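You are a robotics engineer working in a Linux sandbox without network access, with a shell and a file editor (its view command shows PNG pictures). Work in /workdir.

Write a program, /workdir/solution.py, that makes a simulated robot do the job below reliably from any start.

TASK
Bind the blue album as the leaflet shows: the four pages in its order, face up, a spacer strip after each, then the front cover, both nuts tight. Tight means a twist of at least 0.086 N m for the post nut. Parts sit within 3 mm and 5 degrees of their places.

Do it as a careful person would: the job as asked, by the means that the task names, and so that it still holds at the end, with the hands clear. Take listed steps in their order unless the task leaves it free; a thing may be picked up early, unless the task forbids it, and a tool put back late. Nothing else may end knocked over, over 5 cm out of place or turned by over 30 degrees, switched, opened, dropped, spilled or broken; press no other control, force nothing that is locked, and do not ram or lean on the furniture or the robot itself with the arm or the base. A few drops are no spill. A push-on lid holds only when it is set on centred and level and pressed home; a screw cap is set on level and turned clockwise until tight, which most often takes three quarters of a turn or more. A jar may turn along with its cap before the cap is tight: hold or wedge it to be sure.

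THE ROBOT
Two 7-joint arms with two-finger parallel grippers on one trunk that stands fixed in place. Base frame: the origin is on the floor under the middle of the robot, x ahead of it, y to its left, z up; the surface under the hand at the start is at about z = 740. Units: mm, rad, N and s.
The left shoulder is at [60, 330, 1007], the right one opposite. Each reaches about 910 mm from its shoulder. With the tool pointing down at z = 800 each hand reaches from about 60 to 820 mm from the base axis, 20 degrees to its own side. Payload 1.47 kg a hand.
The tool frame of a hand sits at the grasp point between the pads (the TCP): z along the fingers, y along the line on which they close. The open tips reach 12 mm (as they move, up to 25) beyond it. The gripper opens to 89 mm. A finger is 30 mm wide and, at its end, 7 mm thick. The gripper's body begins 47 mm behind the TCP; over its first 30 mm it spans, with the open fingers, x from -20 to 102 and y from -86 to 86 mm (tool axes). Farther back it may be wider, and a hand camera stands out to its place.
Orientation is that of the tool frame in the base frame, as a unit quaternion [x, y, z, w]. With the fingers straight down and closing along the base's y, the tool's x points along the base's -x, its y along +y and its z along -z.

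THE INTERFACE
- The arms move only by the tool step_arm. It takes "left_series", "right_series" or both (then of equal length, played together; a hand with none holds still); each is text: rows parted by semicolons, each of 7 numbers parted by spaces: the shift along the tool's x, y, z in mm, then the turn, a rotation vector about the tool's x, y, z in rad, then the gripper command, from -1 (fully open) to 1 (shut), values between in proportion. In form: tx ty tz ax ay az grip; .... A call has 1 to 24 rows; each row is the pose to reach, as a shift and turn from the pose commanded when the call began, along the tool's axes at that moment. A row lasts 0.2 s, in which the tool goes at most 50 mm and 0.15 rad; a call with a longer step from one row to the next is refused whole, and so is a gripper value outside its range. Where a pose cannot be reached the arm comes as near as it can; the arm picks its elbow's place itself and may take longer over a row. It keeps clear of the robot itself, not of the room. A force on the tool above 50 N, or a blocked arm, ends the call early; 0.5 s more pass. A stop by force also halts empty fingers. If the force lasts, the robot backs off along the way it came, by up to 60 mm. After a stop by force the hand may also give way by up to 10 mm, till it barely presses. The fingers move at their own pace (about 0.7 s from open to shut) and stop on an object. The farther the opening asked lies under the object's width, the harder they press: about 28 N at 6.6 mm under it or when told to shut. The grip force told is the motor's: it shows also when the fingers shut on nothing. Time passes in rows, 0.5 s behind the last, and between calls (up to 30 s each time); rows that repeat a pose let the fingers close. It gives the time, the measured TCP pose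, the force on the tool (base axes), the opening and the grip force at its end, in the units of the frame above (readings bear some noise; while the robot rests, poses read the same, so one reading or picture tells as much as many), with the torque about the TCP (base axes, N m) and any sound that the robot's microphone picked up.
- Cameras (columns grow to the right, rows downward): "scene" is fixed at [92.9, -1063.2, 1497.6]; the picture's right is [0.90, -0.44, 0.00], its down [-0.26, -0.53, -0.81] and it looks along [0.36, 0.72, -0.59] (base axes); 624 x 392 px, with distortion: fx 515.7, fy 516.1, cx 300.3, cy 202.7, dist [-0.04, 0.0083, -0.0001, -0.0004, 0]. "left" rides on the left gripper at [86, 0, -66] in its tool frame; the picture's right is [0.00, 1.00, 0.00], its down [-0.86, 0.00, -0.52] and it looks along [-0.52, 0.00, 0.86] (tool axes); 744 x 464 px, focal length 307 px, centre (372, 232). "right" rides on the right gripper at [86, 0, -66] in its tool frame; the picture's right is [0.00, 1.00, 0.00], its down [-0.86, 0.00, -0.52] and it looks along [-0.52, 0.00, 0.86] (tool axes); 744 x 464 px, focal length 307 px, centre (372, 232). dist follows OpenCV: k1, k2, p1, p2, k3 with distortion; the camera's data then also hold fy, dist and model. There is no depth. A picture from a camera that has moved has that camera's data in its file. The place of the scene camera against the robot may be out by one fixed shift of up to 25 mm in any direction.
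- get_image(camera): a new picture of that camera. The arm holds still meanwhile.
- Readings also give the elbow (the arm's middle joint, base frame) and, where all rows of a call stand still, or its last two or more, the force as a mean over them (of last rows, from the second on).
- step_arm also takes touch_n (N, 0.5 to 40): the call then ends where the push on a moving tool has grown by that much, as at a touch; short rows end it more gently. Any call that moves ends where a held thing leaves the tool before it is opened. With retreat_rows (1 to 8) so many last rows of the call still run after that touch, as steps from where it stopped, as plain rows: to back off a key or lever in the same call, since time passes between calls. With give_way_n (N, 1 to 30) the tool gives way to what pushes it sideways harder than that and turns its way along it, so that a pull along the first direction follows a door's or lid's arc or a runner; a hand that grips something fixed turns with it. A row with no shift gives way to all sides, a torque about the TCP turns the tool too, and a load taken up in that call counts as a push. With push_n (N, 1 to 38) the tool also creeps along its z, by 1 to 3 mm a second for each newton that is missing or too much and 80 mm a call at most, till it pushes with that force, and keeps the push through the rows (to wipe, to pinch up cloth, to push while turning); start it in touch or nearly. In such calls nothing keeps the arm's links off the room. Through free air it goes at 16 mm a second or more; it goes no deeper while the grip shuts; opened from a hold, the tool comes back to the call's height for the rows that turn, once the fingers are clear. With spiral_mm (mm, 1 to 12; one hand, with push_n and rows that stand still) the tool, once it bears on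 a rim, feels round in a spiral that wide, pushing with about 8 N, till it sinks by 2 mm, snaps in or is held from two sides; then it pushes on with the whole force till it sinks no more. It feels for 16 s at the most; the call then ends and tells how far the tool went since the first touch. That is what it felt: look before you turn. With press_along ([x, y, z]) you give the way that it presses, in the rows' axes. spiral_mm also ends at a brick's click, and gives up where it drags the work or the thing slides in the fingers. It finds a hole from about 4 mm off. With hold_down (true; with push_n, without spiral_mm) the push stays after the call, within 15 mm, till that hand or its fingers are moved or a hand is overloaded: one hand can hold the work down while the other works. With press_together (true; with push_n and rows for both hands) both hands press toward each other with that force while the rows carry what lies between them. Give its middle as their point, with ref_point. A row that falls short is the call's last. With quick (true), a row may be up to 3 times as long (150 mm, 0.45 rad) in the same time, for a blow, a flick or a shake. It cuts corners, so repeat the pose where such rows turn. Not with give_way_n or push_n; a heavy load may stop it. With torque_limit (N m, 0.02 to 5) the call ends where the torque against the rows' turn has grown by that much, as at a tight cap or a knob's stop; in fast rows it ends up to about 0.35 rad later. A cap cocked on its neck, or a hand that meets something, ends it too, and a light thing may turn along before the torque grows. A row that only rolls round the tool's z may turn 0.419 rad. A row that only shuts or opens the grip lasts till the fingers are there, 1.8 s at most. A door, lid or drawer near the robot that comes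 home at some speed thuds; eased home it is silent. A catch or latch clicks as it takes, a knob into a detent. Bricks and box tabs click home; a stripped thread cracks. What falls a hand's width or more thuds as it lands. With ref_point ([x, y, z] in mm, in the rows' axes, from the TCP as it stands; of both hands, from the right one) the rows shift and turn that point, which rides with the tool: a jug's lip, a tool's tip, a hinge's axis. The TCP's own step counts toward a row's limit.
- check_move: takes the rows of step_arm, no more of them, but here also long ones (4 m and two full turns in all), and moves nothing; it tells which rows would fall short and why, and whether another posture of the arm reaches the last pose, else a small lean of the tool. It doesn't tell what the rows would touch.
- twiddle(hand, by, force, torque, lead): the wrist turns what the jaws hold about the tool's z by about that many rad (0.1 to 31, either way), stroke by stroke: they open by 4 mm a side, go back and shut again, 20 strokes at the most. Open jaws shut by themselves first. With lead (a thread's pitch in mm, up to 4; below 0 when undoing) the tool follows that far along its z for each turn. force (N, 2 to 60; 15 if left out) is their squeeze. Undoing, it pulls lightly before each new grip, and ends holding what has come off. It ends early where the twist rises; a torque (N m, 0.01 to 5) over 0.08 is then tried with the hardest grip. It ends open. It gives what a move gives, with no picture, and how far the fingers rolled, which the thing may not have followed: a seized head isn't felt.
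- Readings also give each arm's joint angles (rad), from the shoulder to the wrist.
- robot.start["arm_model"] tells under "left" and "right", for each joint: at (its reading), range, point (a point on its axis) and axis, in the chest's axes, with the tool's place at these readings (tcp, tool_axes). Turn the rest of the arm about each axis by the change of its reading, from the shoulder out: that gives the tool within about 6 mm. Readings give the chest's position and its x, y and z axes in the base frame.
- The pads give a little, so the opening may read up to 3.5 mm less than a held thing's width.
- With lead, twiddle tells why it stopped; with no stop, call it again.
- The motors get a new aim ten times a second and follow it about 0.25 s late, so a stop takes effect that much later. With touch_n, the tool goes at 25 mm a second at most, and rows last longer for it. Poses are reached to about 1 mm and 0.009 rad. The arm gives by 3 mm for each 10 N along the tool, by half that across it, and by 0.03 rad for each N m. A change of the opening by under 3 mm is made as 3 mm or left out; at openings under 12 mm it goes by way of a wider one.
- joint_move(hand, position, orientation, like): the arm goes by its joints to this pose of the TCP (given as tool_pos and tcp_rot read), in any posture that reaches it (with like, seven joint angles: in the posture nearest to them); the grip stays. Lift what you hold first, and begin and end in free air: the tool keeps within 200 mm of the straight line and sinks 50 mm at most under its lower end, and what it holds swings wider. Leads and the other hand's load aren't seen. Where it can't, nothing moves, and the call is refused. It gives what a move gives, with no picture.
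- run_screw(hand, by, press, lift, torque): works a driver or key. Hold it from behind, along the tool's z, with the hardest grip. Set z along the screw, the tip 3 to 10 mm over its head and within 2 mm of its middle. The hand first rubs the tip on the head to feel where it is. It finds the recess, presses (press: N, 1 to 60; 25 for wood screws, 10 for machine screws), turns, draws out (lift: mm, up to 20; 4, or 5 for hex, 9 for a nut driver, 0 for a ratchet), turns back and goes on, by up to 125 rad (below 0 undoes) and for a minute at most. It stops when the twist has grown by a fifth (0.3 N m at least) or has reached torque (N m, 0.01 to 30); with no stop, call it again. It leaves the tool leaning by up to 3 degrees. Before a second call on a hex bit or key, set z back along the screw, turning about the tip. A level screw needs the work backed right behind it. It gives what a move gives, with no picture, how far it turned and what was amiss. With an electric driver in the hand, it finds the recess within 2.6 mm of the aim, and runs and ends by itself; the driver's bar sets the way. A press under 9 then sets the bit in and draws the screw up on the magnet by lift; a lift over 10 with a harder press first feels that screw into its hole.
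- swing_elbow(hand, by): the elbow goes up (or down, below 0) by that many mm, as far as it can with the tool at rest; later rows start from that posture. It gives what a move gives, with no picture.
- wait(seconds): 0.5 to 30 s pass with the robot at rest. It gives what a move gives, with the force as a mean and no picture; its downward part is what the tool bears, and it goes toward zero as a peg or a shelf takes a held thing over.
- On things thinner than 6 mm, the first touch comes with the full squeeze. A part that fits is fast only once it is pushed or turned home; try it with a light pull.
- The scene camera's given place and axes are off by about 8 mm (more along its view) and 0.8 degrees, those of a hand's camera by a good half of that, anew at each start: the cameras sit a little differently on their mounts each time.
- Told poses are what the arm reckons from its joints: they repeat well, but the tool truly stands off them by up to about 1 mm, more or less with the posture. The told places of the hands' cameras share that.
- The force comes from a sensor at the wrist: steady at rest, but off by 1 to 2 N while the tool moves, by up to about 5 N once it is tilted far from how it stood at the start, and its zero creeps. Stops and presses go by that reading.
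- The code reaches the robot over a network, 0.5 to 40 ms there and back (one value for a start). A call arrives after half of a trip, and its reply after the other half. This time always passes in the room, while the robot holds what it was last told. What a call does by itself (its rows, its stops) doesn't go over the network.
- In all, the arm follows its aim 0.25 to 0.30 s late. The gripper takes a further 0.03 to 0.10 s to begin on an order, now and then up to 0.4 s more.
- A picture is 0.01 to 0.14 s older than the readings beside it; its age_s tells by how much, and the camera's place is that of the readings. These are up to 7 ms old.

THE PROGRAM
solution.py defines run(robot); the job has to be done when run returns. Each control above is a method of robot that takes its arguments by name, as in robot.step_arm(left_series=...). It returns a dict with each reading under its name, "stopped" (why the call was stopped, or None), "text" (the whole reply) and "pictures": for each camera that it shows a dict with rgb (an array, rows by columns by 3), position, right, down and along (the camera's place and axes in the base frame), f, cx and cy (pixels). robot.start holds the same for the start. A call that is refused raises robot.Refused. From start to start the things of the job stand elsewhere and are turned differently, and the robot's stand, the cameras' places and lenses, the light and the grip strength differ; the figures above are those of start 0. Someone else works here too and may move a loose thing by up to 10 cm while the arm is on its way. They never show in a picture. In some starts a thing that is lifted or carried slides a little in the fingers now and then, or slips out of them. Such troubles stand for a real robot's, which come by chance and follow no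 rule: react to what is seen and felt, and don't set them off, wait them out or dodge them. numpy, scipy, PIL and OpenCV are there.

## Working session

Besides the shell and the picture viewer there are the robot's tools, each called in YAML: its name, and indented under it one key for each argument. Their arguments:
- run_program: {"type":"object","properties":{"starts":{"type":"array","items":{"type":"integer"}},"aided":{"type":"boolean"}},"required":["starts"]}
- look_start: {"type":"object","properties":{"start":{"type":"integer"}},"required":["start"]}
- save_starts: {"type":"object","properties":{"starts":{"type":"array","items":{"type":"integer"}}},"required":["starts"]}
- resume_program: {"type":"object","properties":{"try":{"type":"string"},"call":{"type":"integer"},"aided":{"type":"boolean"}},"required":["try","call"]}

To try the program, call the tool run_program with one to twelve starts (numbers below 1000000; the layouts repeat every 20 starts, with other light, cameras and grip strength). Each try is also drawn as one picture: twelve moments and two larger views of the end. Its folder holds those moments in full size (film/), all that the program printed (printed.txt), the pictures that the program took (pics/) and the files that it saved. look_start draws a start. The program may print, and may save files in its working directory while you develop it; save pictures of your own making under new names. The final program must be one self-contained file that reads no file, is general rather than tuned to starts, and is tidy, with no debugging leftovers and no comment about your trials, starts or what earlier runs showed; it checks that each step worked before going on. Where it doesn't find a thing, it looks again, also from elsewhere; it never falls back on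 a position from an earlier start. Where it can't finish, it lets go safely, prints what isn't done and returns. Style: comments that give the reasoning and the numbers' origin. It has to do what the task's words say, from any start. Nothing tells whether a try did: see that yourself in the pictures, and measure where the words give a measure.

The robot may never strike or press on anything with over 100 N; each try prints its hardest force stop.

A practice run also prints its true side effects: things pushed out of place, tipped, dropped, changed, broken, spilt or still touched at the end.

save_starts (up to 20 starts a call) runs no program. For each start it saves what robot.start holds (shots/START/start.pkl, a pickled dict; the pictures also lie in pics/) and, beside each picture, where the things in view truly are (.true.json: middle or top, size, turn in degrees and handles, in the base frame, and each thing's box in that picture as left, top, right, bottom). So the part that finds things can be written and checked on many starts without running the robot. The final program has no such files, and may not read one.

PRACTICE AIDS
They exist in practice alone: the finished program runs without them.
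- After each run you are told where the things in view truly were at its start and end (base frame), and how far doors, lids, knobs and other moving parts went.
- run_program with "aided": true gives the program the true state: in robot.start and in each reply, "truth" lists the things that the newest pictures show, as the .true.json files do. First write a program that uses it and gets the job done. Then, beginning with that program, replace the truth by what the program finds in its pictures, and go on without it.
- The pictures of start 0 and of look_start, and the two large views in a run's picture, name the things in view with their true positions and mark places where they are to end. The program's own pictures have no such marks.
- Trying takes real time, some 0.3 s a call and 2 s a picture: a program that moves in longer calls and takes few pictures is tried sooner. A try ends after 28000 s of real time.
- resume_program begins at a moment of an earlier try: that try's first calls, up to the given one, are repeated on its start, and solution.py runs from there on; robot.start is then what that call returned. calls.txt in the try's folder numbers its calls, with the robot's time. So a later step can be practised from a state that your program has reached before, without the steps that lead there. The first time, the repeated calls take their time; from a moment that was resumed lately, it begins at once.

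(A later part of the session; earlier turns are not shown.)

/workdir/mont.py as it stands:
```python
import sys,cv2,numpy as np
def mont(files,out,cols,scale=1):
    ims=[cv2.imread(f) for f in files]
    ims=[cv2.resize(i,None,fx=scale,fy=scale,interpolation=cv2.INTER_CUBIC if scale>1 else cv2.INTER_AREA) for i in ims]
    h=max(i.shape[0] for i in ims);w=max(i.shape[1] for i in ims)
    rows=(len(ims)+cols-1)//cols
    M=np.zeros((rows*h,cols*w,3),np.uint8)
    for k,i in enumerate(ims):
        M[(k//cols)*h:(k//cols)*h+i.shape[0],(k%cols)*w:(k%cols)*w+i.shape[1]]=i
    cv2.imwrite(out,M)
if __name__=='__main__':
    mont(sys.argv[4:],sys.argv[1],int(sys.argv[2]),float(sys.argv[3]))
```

View /workdir/v/a.png

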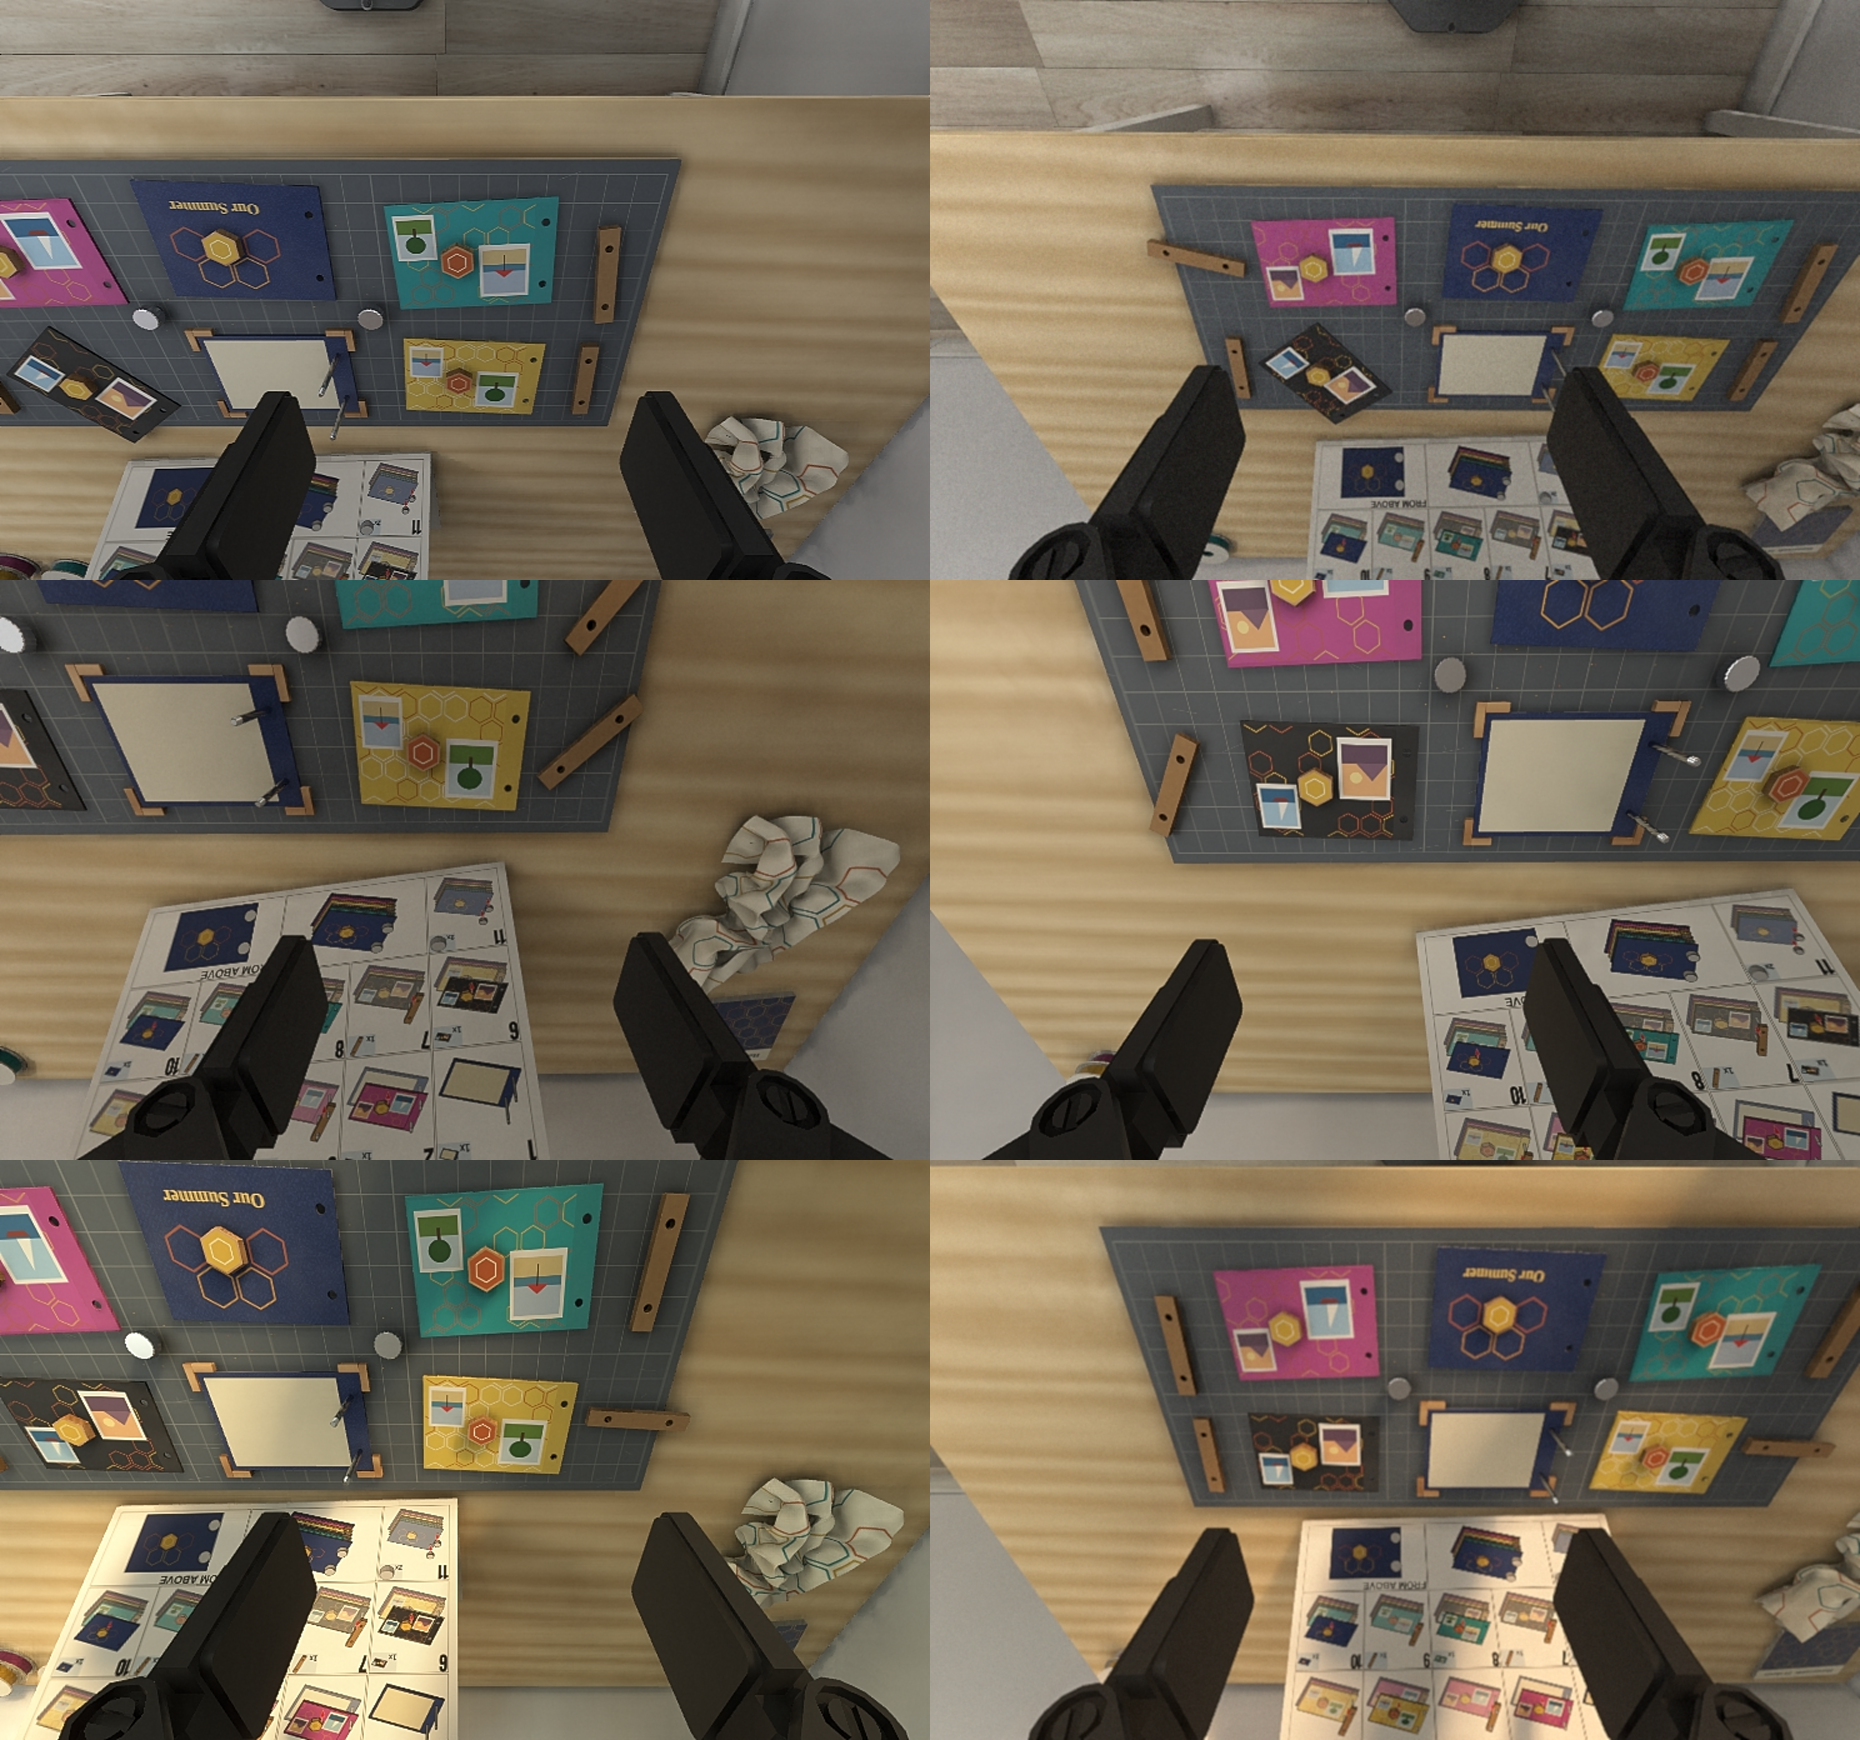

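look_start:
  start: 6

```text
t: 0.0
left_tool_pos: [423.4, 186.9, 1049.5]
left_tcp_rot: [0.0, 1.0, 0.0, 0.0]
left_contact_force: [0.0, 0.0, 0.0]
left_ft_torque: [0.0, 0.0, 0.0]
left_grip_width: 88.8
left_grip_force: 0.0
left_joint angles: [0.681, -0.312, -0.262, 2.11, -0.082, 1.333, -2.691]
left_elbow: [36.0, 367.4, 1300.9]
right_tool_pos: [375.0, -115.8, 1091.5]
right_tcp_rot: [0.0, 1.0, 0.0, 0.0]
right_contact_force: [0.0, 0.0, 0.0]
right_ft_torque: [0.0, 0.0, 0.0]
right_grip_width: 88.8
right_grip_force: 0.2
right_joint angles: [1.054, -0.356, -0.37, 2.014, -0.127, 1.463, -2.421]
right_elbow: [49.0, -388.0, 1299.1]
chest position: [-0.0, -0.0, 1007.0]
chest axes: [[1.0, 0.0004, 0.0], [-0.0004, 1.0, 0.0], [0.0, 0.0, 1.0]]
pictures: runs/002_start6/pics/000_scene.png, runs/002_start6/pics/000_right.png, runs/002_start6/pics/000_left.png
```

```bash
cd /workdir; cat > base.py <<'E'
import numpy as np, pickle, time
from scipy.spatial.transform import Rotation as Rot
DOWN=np.diag([-1.,1.,-1.])
def tool(yaw=0.,pitch=0.,roll=0.):
    return Rot.from_euler('z',yaw,degrees=True).as_matrix()@DOWN@Rot.from_euler('yx',[pitch,roll],degrees=True).as_matrix()
LOG=[]
class Arm:
    def __init__(s,robot,name):
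        s.r=robot;s.n=name;s.take(robot.start);s.g=1-2*s.w/88.8;s.g=float(np.clip(s.g,-1,1))
    def take(s,o):
        s.o=o;s.p=np.array(o[s.n+'_tool_pos'],float);s.R=Rot.from_quat(o[s.n+'_tcp_rot']).as_matrix()
        s.w=o[s.n+'_grip_width'];s.F=np.array(o[s.n+'_contact_force']);s.T=np.array(o[s.n+'_ft_torque'])
    def rows(s,rows,**kw):
        txt='; '.join(' '.join('%.4f'%v for v in r) for r in rows)
        o=s.r.step_arm(**{s.n+'_series':txt},**kw);s.take(o);return o
    def move(s,p,R=None,step=40,**kw):
        R=s.R if R is None else R
        p=np.array(p,float)
        while True:
            d=s.R.T@(p-s.p);a=Rot.from_matrix(s.R.T@R).as_rotvec()
            n=max(1,int(np.ceil(max(np.linalg.norm(d)/step,np.linalg.norm(a)/.14))))
            o=s.rows([[*(d*k/n),*(a*k/n),s.g] for k in range(1,min(n,24)+1)],**kw)
            if n<=24 or o['stopped']:break
        print(s.n,'to',p.round(1),'err',(s.p-p).round(2),Rot.from_matrix(R.T@s.R).as_rotvec().round(4),'F',s.F,'t',o['t'],o['stopped'],'q',o[s.n+'_joint angles'])
        return o
    def grip(s,w):
        s.g=float(np.clip(1-2*w/88.8,-1,1));o=s.rows([[0]*6+[s.g]]);print('grip',w,s.w,o[s.n+'_grip_force'],o['t']);return o
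    def look(s,tag=''):
        o=s.r.get_image(camera=s.n)
        pic=o['pictures'][s.n]
        LOG.append(dict(tag=tag,arm=s.n,pic=pic,p=s.p.copy(),R=s.R.copy(),w=s.w,truth=o.get('truth'),o={k:v for k,v in o.items() if k!='pictures'}))
        return pic
def dump(): pickle.dump(LOG,open('log.pkl','wb'))
E
cat > ex1.py <<'E'
def run(robot):
    L=Arm(robot,'left');R=Arm(robot,'right')
    print(robot.start.keys())
    o=L.move([400,350,1000],tool())
    print(o['text'],o.keys())
    R.move([560,-128,1000],tool(0,-25));R.look('leaf')
    print(LOG[-1]['o'])
    R.move([620,-128,960],tool(0,-25));R.look('leaf')
    R.move([585,-50,880],tool());R.look('back')
    R.move([585,18,850],tool());R.look('posts')
    R.move([585,0,840],tool(60,-25));R.look('posts')
    R.move([435,-50,820],tool());R.look('front')
    R.move([498,-163,800],tool());R.look('nut')
    R.move([498,-163,810],tool(0,-30));R.look('nut')
    R.move([435,-264,820],tool());R.look('pink')
    R.move([590,-264,820],tool());R.look('black')
    R.move([590,-395,800],tool());R.look('strip')
    R.move([590,-395,850],tool())
    for w in [60,40,26,18,0]:
        R.grip(w);R.look('g%d'%w)
    # finger reach against the bare table
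    R.move([500,-500,850],tool())
    for w in [0,18,26,40,60,88.8]:
        R.grip(w)
        R.move([500,-500,775],tool())
        o=R.move([500,-500,745],tool(),step=1.5,touch_n=3)
        print(o['text'])
        R.move([500,-500,790],tool())
    dump()
E
cat base.py ex1.py > solution.py
```

```text
(no output)
```

run_program:
  starts: [0]
  aided: true

```text
start 0: the program ran to its end; ended at 62 s after 59 calls; force stops 0; side effects: none; picture: runs/003_start0/film.png
truly, at the start (base frame, mm): pink page middle [435.0, -264.0, 755.0], turned -88.0 degrees; spacer strip middle [435.0, -395.0, 753.0], turned -87.0 degrees; yellow page middle [590.0, 166.0, 755.0], turned -93.0 degrees; spacer strip middle [435.0, 295.0, 753.0], turned -92.0 degrees; black page middle [590.0, -264.0, 755.0], turned -92.0 degrees; spacer strip middle [590.0, -395.0, 753.0], turned -93.0 degrees; teal page middle [435.0, 166.0, 755.0], turned -87.0 degrees; spacer strip middle [590.0, 295.0, 753.0], turned -88.0 degrees; front cover middle [422.0, -50.0, 755.0], turned -92.0 degrees; post nut middle [498.0, -163.0, 757.0], turned -90.0 degrees; post nut middle [498.0, 63.0, 757.0], turned -90.0 degrees; album leaflet middle [793.0, -128.0, 873.0], turned -92.0 degrees; back cover middle [585.0, -50.0, 781.0], turned -90.0 degrees; grey project board middle [510.0, -50.0, 747.0], turned -90.0 degrees
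truly, at the end (base frame, mm): pink page middle [435.0, -264.0, 755.0], turned -88.0 degrees; spacer strip middle [435.0, -395.0, 753.0], turned -87.0 degrees; yellow page middle [590.0, 166.0, 755.0], turned -93.0 degrees; spacer strip middle [435.0, 295.0, 753.0], turned -92.0 degrees; black page middle [590.0, -264.0, 755.0], turned -92.0 degrees; spacer strip middle [590.0, -395.0, 753.0], turned -93.0 degrees; teal page middle [435.0, 166.0, 755.0], turned -87.0 degrees; spacer strip middle [590.0, 295.0, 753.0], turned -88.0 degrees; front cover middle [422.0, -50.0, 755.0], turned -92.0 degrees; post nut middle [498.0, -163.0, 757.0], turned -90.0 degrees; post nut middle [498.0, 63.0, 757.0], turned -90.0 degrees
ip_force: 0.0
left_joint angles: [0.499, -0.524, -0.466, 2.379, -0.239, 1.246, -2.976]
left_elbow: [-22.1, 401.1, 1283.9]
right_tool_pos: [500.0, -500.0, 761.3]
right_tcp_rot: [-0.001, 1.0, 0.001, 0.0]
right_contact_force: [0.0, 0.4, 0.7]
right_ft_torque: [-0.07, 0.01, 0.0]
right_grip_width: 60.0
right_grip_force: 0.0
right_joint angles: [-1.415, 0.73, 1.072, 2.169, -0.929, 0.817, -2.878]
right_elbow: [138.8, -534.1, 1209.1]
right joints allow a turn about the tool's z of: [6.283, -0.349]
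chest position: [-0.0, -0.0, 1007.0]
chest axes: [[1.0, 0.0, 0.0], [0.0, 1.0, 0.0], [0.0, 0.0, 1.0]]
stopped in row 11 (right hand): the force on the tool changed by as much as was asked; the commanded pose now lies on the row's line, as far along as the tool got
right to [ 500. -500.  790.] err [ 0.1 -0.3  0.2] [-0.002  0.002 -0.004] F [0.4 0.3 0.4] t 54.7 None q [-1.473, 0.681, 1.152, 2.171, -0.853, 0.864, -2.925]
grip 88.8 88.8 0.0 55.6
right to [ 500. -500.  775.] err [-0.3 -0.5 -0.4] [ 0.    -0.002  0.006] F [0.  0.2 0. ] t 56.5 None q [-1.44, 0.7, 1.105, 2.176, -0.892, 0.829, -2.892]
right to [ 500. -500.  745.] err [ 0.3 -0.3  7.6] [0.004 0.    0.002] F [0.1 0.  0.6] t 60.5 stopped in row 17 (right hand): the force on the tool changed by as much as was asked; the commanded pose now lies on the row's line, as far along as the tool got q [-1.391, 0.737, 1.038, 2.168, -0.946, 0.798, -2.864]
t: 60.5
left_tool_pos: [400.6, 349.3, 1000.2]
left_tcp_rot: [0.0, 1.0, 0.0, 0.001]
left_contact_force: [-0.1, 0.1, 0.0]
left_ft_torque: [-0.01, -0.03, 0.0]
left_grip_width: 88.8
left_grip_force: 0.0
left_joint angles: [0.499, -0.524, -0.466, 2.379, -0.239, 1.246, -2.976]
left_elbow: [-21.9, 401.0, 1284.0]
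right_tool_pos: [500.3, -500.3, 752.6]
right_tcp_rot: [0.001, 1.0, -0.002, 0.0]
right_contact_force: [0.1, 0.0, 0.6]
right_ft_torque: [-0.03, 0.0, 0.01]
right_grip_width: 88.8
right_grip_force: 0.1
right_joint angles: [-1.391, 0.737, 1.038, 2.168, -0.946, 0.798, -2.864]
right_elbow: [143.1, -535.1, 1206.1]
right joints allow a turn about the tool's z of: [6.283, -0.349]
chest position: [-0.0, -0.0, 1007.0]
chest axes: [[1.0, 0.0, 0.0], [0.0, 1.0, 0.0], [0.0, 0.0, 1.0]]
stopped in row 17 (right hand): the force on the tool changed by as much as was asked; the commanded pose now lies on the row's line, as far along as the tool got
right to [ 500. -500.  790.] err [ 0.3 -1.1 -0.6] [ 0.002  0.002 -0.006] F [0.2 0.2 0.2] t 62.0 None q [-1.463, 0.672, 1.141, 2.171, -0.85, 0.857, -2.93]
```

```bash
cd /workdir; ls runs/003_start0 runs/003_start0/pics; grep -E "^(right|left) to|^grip|^dict|^\{" runs/003_start0/printed.txt | cut -c1-900; head -30 runs/003_start0/calls.txt | cut -c1-200
```

```text
runs/003_start0:
calls.txt
film
film.png
log.pkl
pics
printed.txt
solution.py

runs/003_start0/pics:
000_left.json
000_left.png
000_right.json
000_right.png
000_scene.json
000_scene.png
003_right.json
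003_right.png
005_right.json
005_right.png
008_right.json
008_right.png
010_right.json
010_right.png
012_right.json
012_right.png
015_right.json
015_right.png
017_right.json
017_right.png
019_right.json
019_right.png
021_right.json
021_right.png
024_right.json
024_right.png
026_right.json
026_right.png
029_right.json
029_right.png
031_right.json
031_right.png
034_right.json
034_right.png
036_right.json
036_right.png
038_right.json
038_right.png
dict_keys(['stopped', 'text', 't', 'left_tool_pos', 'left_tcp_rot', 'left_contact_force', 'left_ft_torque', 'left_grip_width', 'left_grip_force', 'left_joint angles', 'left_elbow', 'right_tool_pos', 'right_tcp_rot', 'right_contact_force', 'right_ft_torque', 'right_grip_width', 'right_grip_force', 'right_joint angles', 'right_elbow', 'chest position', 'chest axes', 'truth', 'pictures', 'arm_model'])
left to [ 400.  350. 1000.] err [ 1.  -0.3  0.3] [ 0.    -0.002  0.   ] F [ 0.2 -0.1  0.1] t 2.4 None q [0.499, -0.522, -0.468, 2.377, -0.239, 1.246, -2.978]
right to [ 560. -128. 1000.] err [ 0.  -0.5  0. ] [0.0063 0.0031 0.0007] F [ 0.2 -0.2  0.4] t 3.7 None q [-1.138, 0.422, 1.724, 2.084, -0.853, 0.899, -2.14]
{'stopped': None, 'text': 'taken', 'taken': '', 'truth': [{'name': 'pink page', 'centre': [435.0, -264.0, 755.0], 'size': [154.0, 110.0, 12.0], 'yaw': -88.0, 'tilt': 0, 'foot_top_z': [749.0, 761.0]}, {'name': 'spacer strip', 'centre': [435.0, -395.0, 753.0], 'size': [18.0, 104.0, 9.0], 'yaw': -87.0, 'tilt': 0, 'foot_top_z': [749.0, 758.0]}, {'name': 'yellow page', 'centre': [590.0, 166.0, 755.0], 'size': [154.0, 110.0, 12.0], 'yaw': -93.0, 'tilt': 0, 'foot_top_z': [749.0, 761.0]}, {'name': 'spacer strip', 'centre': [435.0, 295.0, 753.0], 'size': [18.0, 104.0, 9.0], 'yaw': -92.0, 'tilt': 0, 'foot_top_z': [749.0, 758.0]}, {'name':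 'black page', 'centre': [590.0, -264.0, 755.0], 'size': [154.0, 110.0, 12.0], 'yaw': -92.0, 'tilt': 0, 'foot_top_z': [749.0, 761.0]}, {'name': 'spacer strip', 'centre': [590.0, -395.0, 753.0], 'size': [18.0, 104.0, 9.0], 'yaw': -93.0, 'tilt': 0, 'foot_top_z': [74
right to [ 620. -128.  960.] err [-0.3  1.  -0.1] [-0.0087 -0.0012 -0.0022] F [-0.3  0.4  0.3] t 4.8 None q [-0.747, 0.508, 1.293, 1.937, -0.949, 0.831, -2.145]
right to [585. -50. 880.] err [ 0.6 -0.3 -0.3] [ 0.002 -0.002  0.002] F [0.2 0.  0.4] t 6.2 None q [-0.305, 0.829, 1.107, 1.571, -0.775, 1.236, -2.199]
right to [585.  18. 850.] err [ 0.3 -0.4  1.3] [ 0.002 -0.004  0.   ] F [0.  0.2 0.1] t 7.9 None q [-0.082, 0.939, 1.019, 1.41, -0.815, 1.241, -2.129]
right to [585.   0. 840.] err [ 0.   0.9 -1.3] [ 0.0001 -0.002   0.0043] F [0.  0.3 0.1] t 11.1 None q [-0.538, 1.03, 1.237, 1.876, -1.168, 0.7, -3.005]
right to [435. -50. 820.] err [ 0.2 -1.4  0.6] [ 0.004  0.002 -0.002] F [0.2 0.1 0. ] t 13.5 None q [-0.557, 0.651, 1.272, 2.18, -0.81, 0.93, -1.936]
right to [ 498. -163.  800.] err [0.4 1.1 0.1] [-0.008  0.002 -0.006] F [-0.4  0.7  0.4] t 14.9 None q [-0.798, 0.705, 1.223, 2.178, -0.878, 0.902, -2.176]
right to [ 498. -163.  810.] err [-0.6  0.1 -0.2] [ 0.0049 -0.0022  0.0028] F [-0.1  0.6  0.1] t 16.4 None q [-0.768, 0.335, 1.093, 2.456, -1.62, 0.412, -1.407]
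right to [ 435. -264.  820.] err [ 0.3 -0.3  0. ] [ 0.004 -0.002  0.   ] F [ 0.   0.1 -0.2] t 18.0 None q [-1.452, 0.508, 1.602, 2.508, -0.747, 0.803, -2.416]
right to [ 590. -264.  820.] err [ 0.4  0.  -0.8] [-0.004  0.008  0.   ] F [-0.1  0.   0.1] t 19.6 None q [-0.812, 0.747, 1.087, 1.906, -0.789, 1.005, -2.505]
right to [ 590. -395.  800.] err [-0.1 -0.5  0.6] [ 0.002 -0.004  0.   ] F [0.1 0.4 0.4] t 21.0 None q [-1.044, 0.771, 1.056, 1.922, -0.833, 0.963, -2.724]
right to [ 590. -395.  850.] err [-1.1  0.1  0.3] [ 0.002 -0.002  0.   ] F [-0.2 -0.4 -0.3] t 22.0 None q [-1.098, 0.693, 1.145, 1.902, -0.738, 1.047, -2.773]
grip 60 60.0 0.0 23.2
grip 40 40.0 0.0 24.2
grip 26 26.0 0.1 25.2
grip 18 18.0 0.0 26.2
grip 0 0.0 22.5 27.2
right to [ 500. -500.  850.] err [ 0.1 -0.4  0.8] [ 0.002 -0.002  0.   ] F [0.  0.2 0.1] t 29.4 None q [-1.618, 0.632, 1.36, 2.149, -0.761, 0.993, -2.971]
grip 0 0.0 22.4 30.9
right to [ 500. -500.  775.] err [-0.3  0.  -0.5] [-0.002  0.006  0.   ] F [0.  0.1 0.1] t 32.0 None q [-1.454, 0.73, 1.127, 2.166, -0.918, 0.862, -2.883]
right to [ 500. -500.  745.] err [ 0.   0.3 19.8] [-0.002  0.004  0.   ] F [0.1 0.3 0.5] t 34.4 stopped in row 9 (right hand): the force on the tool changed by as much as was asked; the commanded pose now lies on the row's line, as far along as the tool got q [-1.435, 0.745, 1.1, 2.164, -0.941, 0.845, -2.869]
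right to [ 500. -500.  790.] err [-1.3 -0.5 -0.2] [ 0.004 -0.004  0.   ] F [-0.1  0.   0.1] t 35.1 None q [-1.491, 0.695, 1.169, 2.178, -0.885, 0.867, -2.901]
grip 18 18.0 0.1 36.1
right to [ 500. -500.  775.] err [0.9 1.3 0.2] [-0.002  0.004 -0.002] F [0.1 0.6 0.2] t 36.8 None q [-1.447, 0.724, 1.124, 2.166, -0.913, 0.857, -2.883]
right to [ 500. -500.  745.] err [ 0.7 -0.1 20.6] [0.    0.004 0.   ] F [-0.1  0.1  0.7] t 39.1 stopped in row 9 (right hand): the force on the tool changed by as much as was asked; the commanded pose now lies on the row's line, as far along as the tool got q [-1.429, 0.738, 1.096, 2.164, -0.934, 0.841, -2.873]
right to [ 500. -500.  790.] err [-0.8  0.  -0.2] [ 0.004 -0.006  0.   ] F [ 0.1 -0.1  0.1] t 39.9 None q [-1.485, 0.689, 1.166, 2.18, -0.88, 0.864, -2.902]
grip 26 26.0 0.0 40.8
right to [ 500. -500.  775.] err [ 0.1 -0.5  0. ] [-0.006  0.     0.   ] F [0.1 0.3 0.6] t 41.6 None q [-1.452, 0.721, 1.121, 2.168, -0.904, 0.85, -2.894]
right to [ 500. -500.  745.] err [ 0.  -0.4 20.5] [-0.004  0.002  0.   ] F [0.1 0.2 0.4] t 43.8 stopped in row 9 (right hand): the force on the tool changed by as much as was asked; the commanded pose now lies on the row's line, as far along as the tool got q [-1.431, 0.735, 1.093, 2.168, -0.927, 0.834, -2.88]
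right to [ 500. -500.  790.] err [0.  0.1 0.1] [0.004 0.004 0.   ] F [ 0.  -0.2  0.4] t 44.6 None q [-1.473, 0.686, 1.159, 2.171, -0.869, 0.873, -2.908]
grip 40 40.0 0.0 45.5
right to [ 500. -500.  775.] err [-0.4  0.  -0.6] [-0.004  0.    -0.002] F [0.1 0.6 0. ] t 46.3 None q [-1.449, 0.714, 1.115, 2.171, -0.902, 0.843, -2.896]
right to [ 500. -500.  745.] err [-0.8 -0.2 19.5] [-0.004  0.    -0.002] F [0.3 0.2 0.5] t 48.6 stopped in row 9 (right hand): the force on the tool changed by as much as was asked; the commanded pose now lies on the row's line, as far along as the tool got q [-1.428, 0.73, 1.086, 2.171, -0.925, 0.826, -2.882]
right to [ 500. -500.  790.] err [ 0.   0.6 -0.1] [ 0.01  -0.006 -0.002] F [0.1 0.1 0.3] t 49.3 None q [-1.473, 0.677, 1.154, 2.18, -0.873, 0.855, -2.904]
grip 60 60.0 0.0 50.3
right to [ 500. -500.  775.] err [ 0.5  0.1 -0.1] [-0.002 -0.002 -0.002] F [0.4 0.2 0.3] t 51.0 None q [-1.443, 0.709, 1.11, 2.171, -0.897, 0.84, -2.897]
right to [ 500. -500.  745.] err [ 0.   0.  16.3] [-0.002  0.    -0.002] F [0.  0.4 0.7] t 53.8 stopped in row 11 (right hand): the force on the tool changed by as much as was asked; the commanded pose now lies on the row's line, as far along as the tool got q [-1.415, 0.73, 1.072, 2.169, -0.929, 0.817, -2.878]
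right to [ 500. -500.  790.] err [ 0.1 -0.3  0.2] [-0.002  0.002 -0.004] F [0.4 0.3 0.4] t 54.7 None q [-1.473, 0.681, 1.152, 2.171, -0.853, 0.864, -2.925]
grip 88.8 88.8 0.0 55.6
right to [ 500. -500.  775.] err [-0.3 -0.5 -0.4] [ 0.    -0.002  0.006] F [0.  0.2 0. ] t 56.5 None q [-1.44, 0.7, 1.105, 2.176, -0.892, 0.829, -2.892]
right to [ 500. -500.  745.] err [ 0.3 -0.3  7.6] [0.004 0.    0.002] F [0.1 0.  0.6] t 60.5 stopped in row 17 (right hand): the force on the tool changed by as much as was asked; the commanded pose now lies on the row's line, as far along as the tool got q [-1.391, 0.737, 1.038, 2.168, -0.946, 0.798, -2.864]
right to [ 500. -500.  790.] err [ 0.3 -1.1 -0.6] [ 0.002  0.002 -0.006] F [0.2 0.2 0.2] t 62.0 None q [-1.463, 0.672, 1.141, 2.171, -0.85, 0.857, -2.93]
1 2.4 s step_arm
2 3.7 s step_arm
3 3.8 s get_image
4 4.8 s step_arm
5 4.8 s get_image
6 6.2 s step_arm
7 6.2 s get_image
8 7.9 s step_arm
9 8.0 s get_image
10 11.1 s step_arm
11 11.2 s get_image
12 13.5 s step_arm
13 13.6 s get_image
14 14.9 s step_arm
15 15.0 s get_image
16 16.4 s step_arm
17 16.5 s get_image
18 18.0 s step_arm
19 18.1 s get_image
20 19.6 s step_arm
21 19.6 s get_image
22 21.0 s step_arm
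23 21.0 s get_image
24 22.0 s step_arm
25 23.2 s step_arm
26 23.2 s get_image
27 24.2 s step_arm
28 24.2 s get_image
29 25.2 s step_arm
30 25.2 s get_image
```

```bash
cd /workdir; P=runs/003_start0/pics; python3 mont.py v/a.png 2 1.25 $P/00[358]_right.png $P/01[025]_right.png; python3 mont.py v/b.png 2 1.25 $P/01[79]_right.png $P/02[149]_right.png  $P/034_right.png
```

```text
(no output)
```

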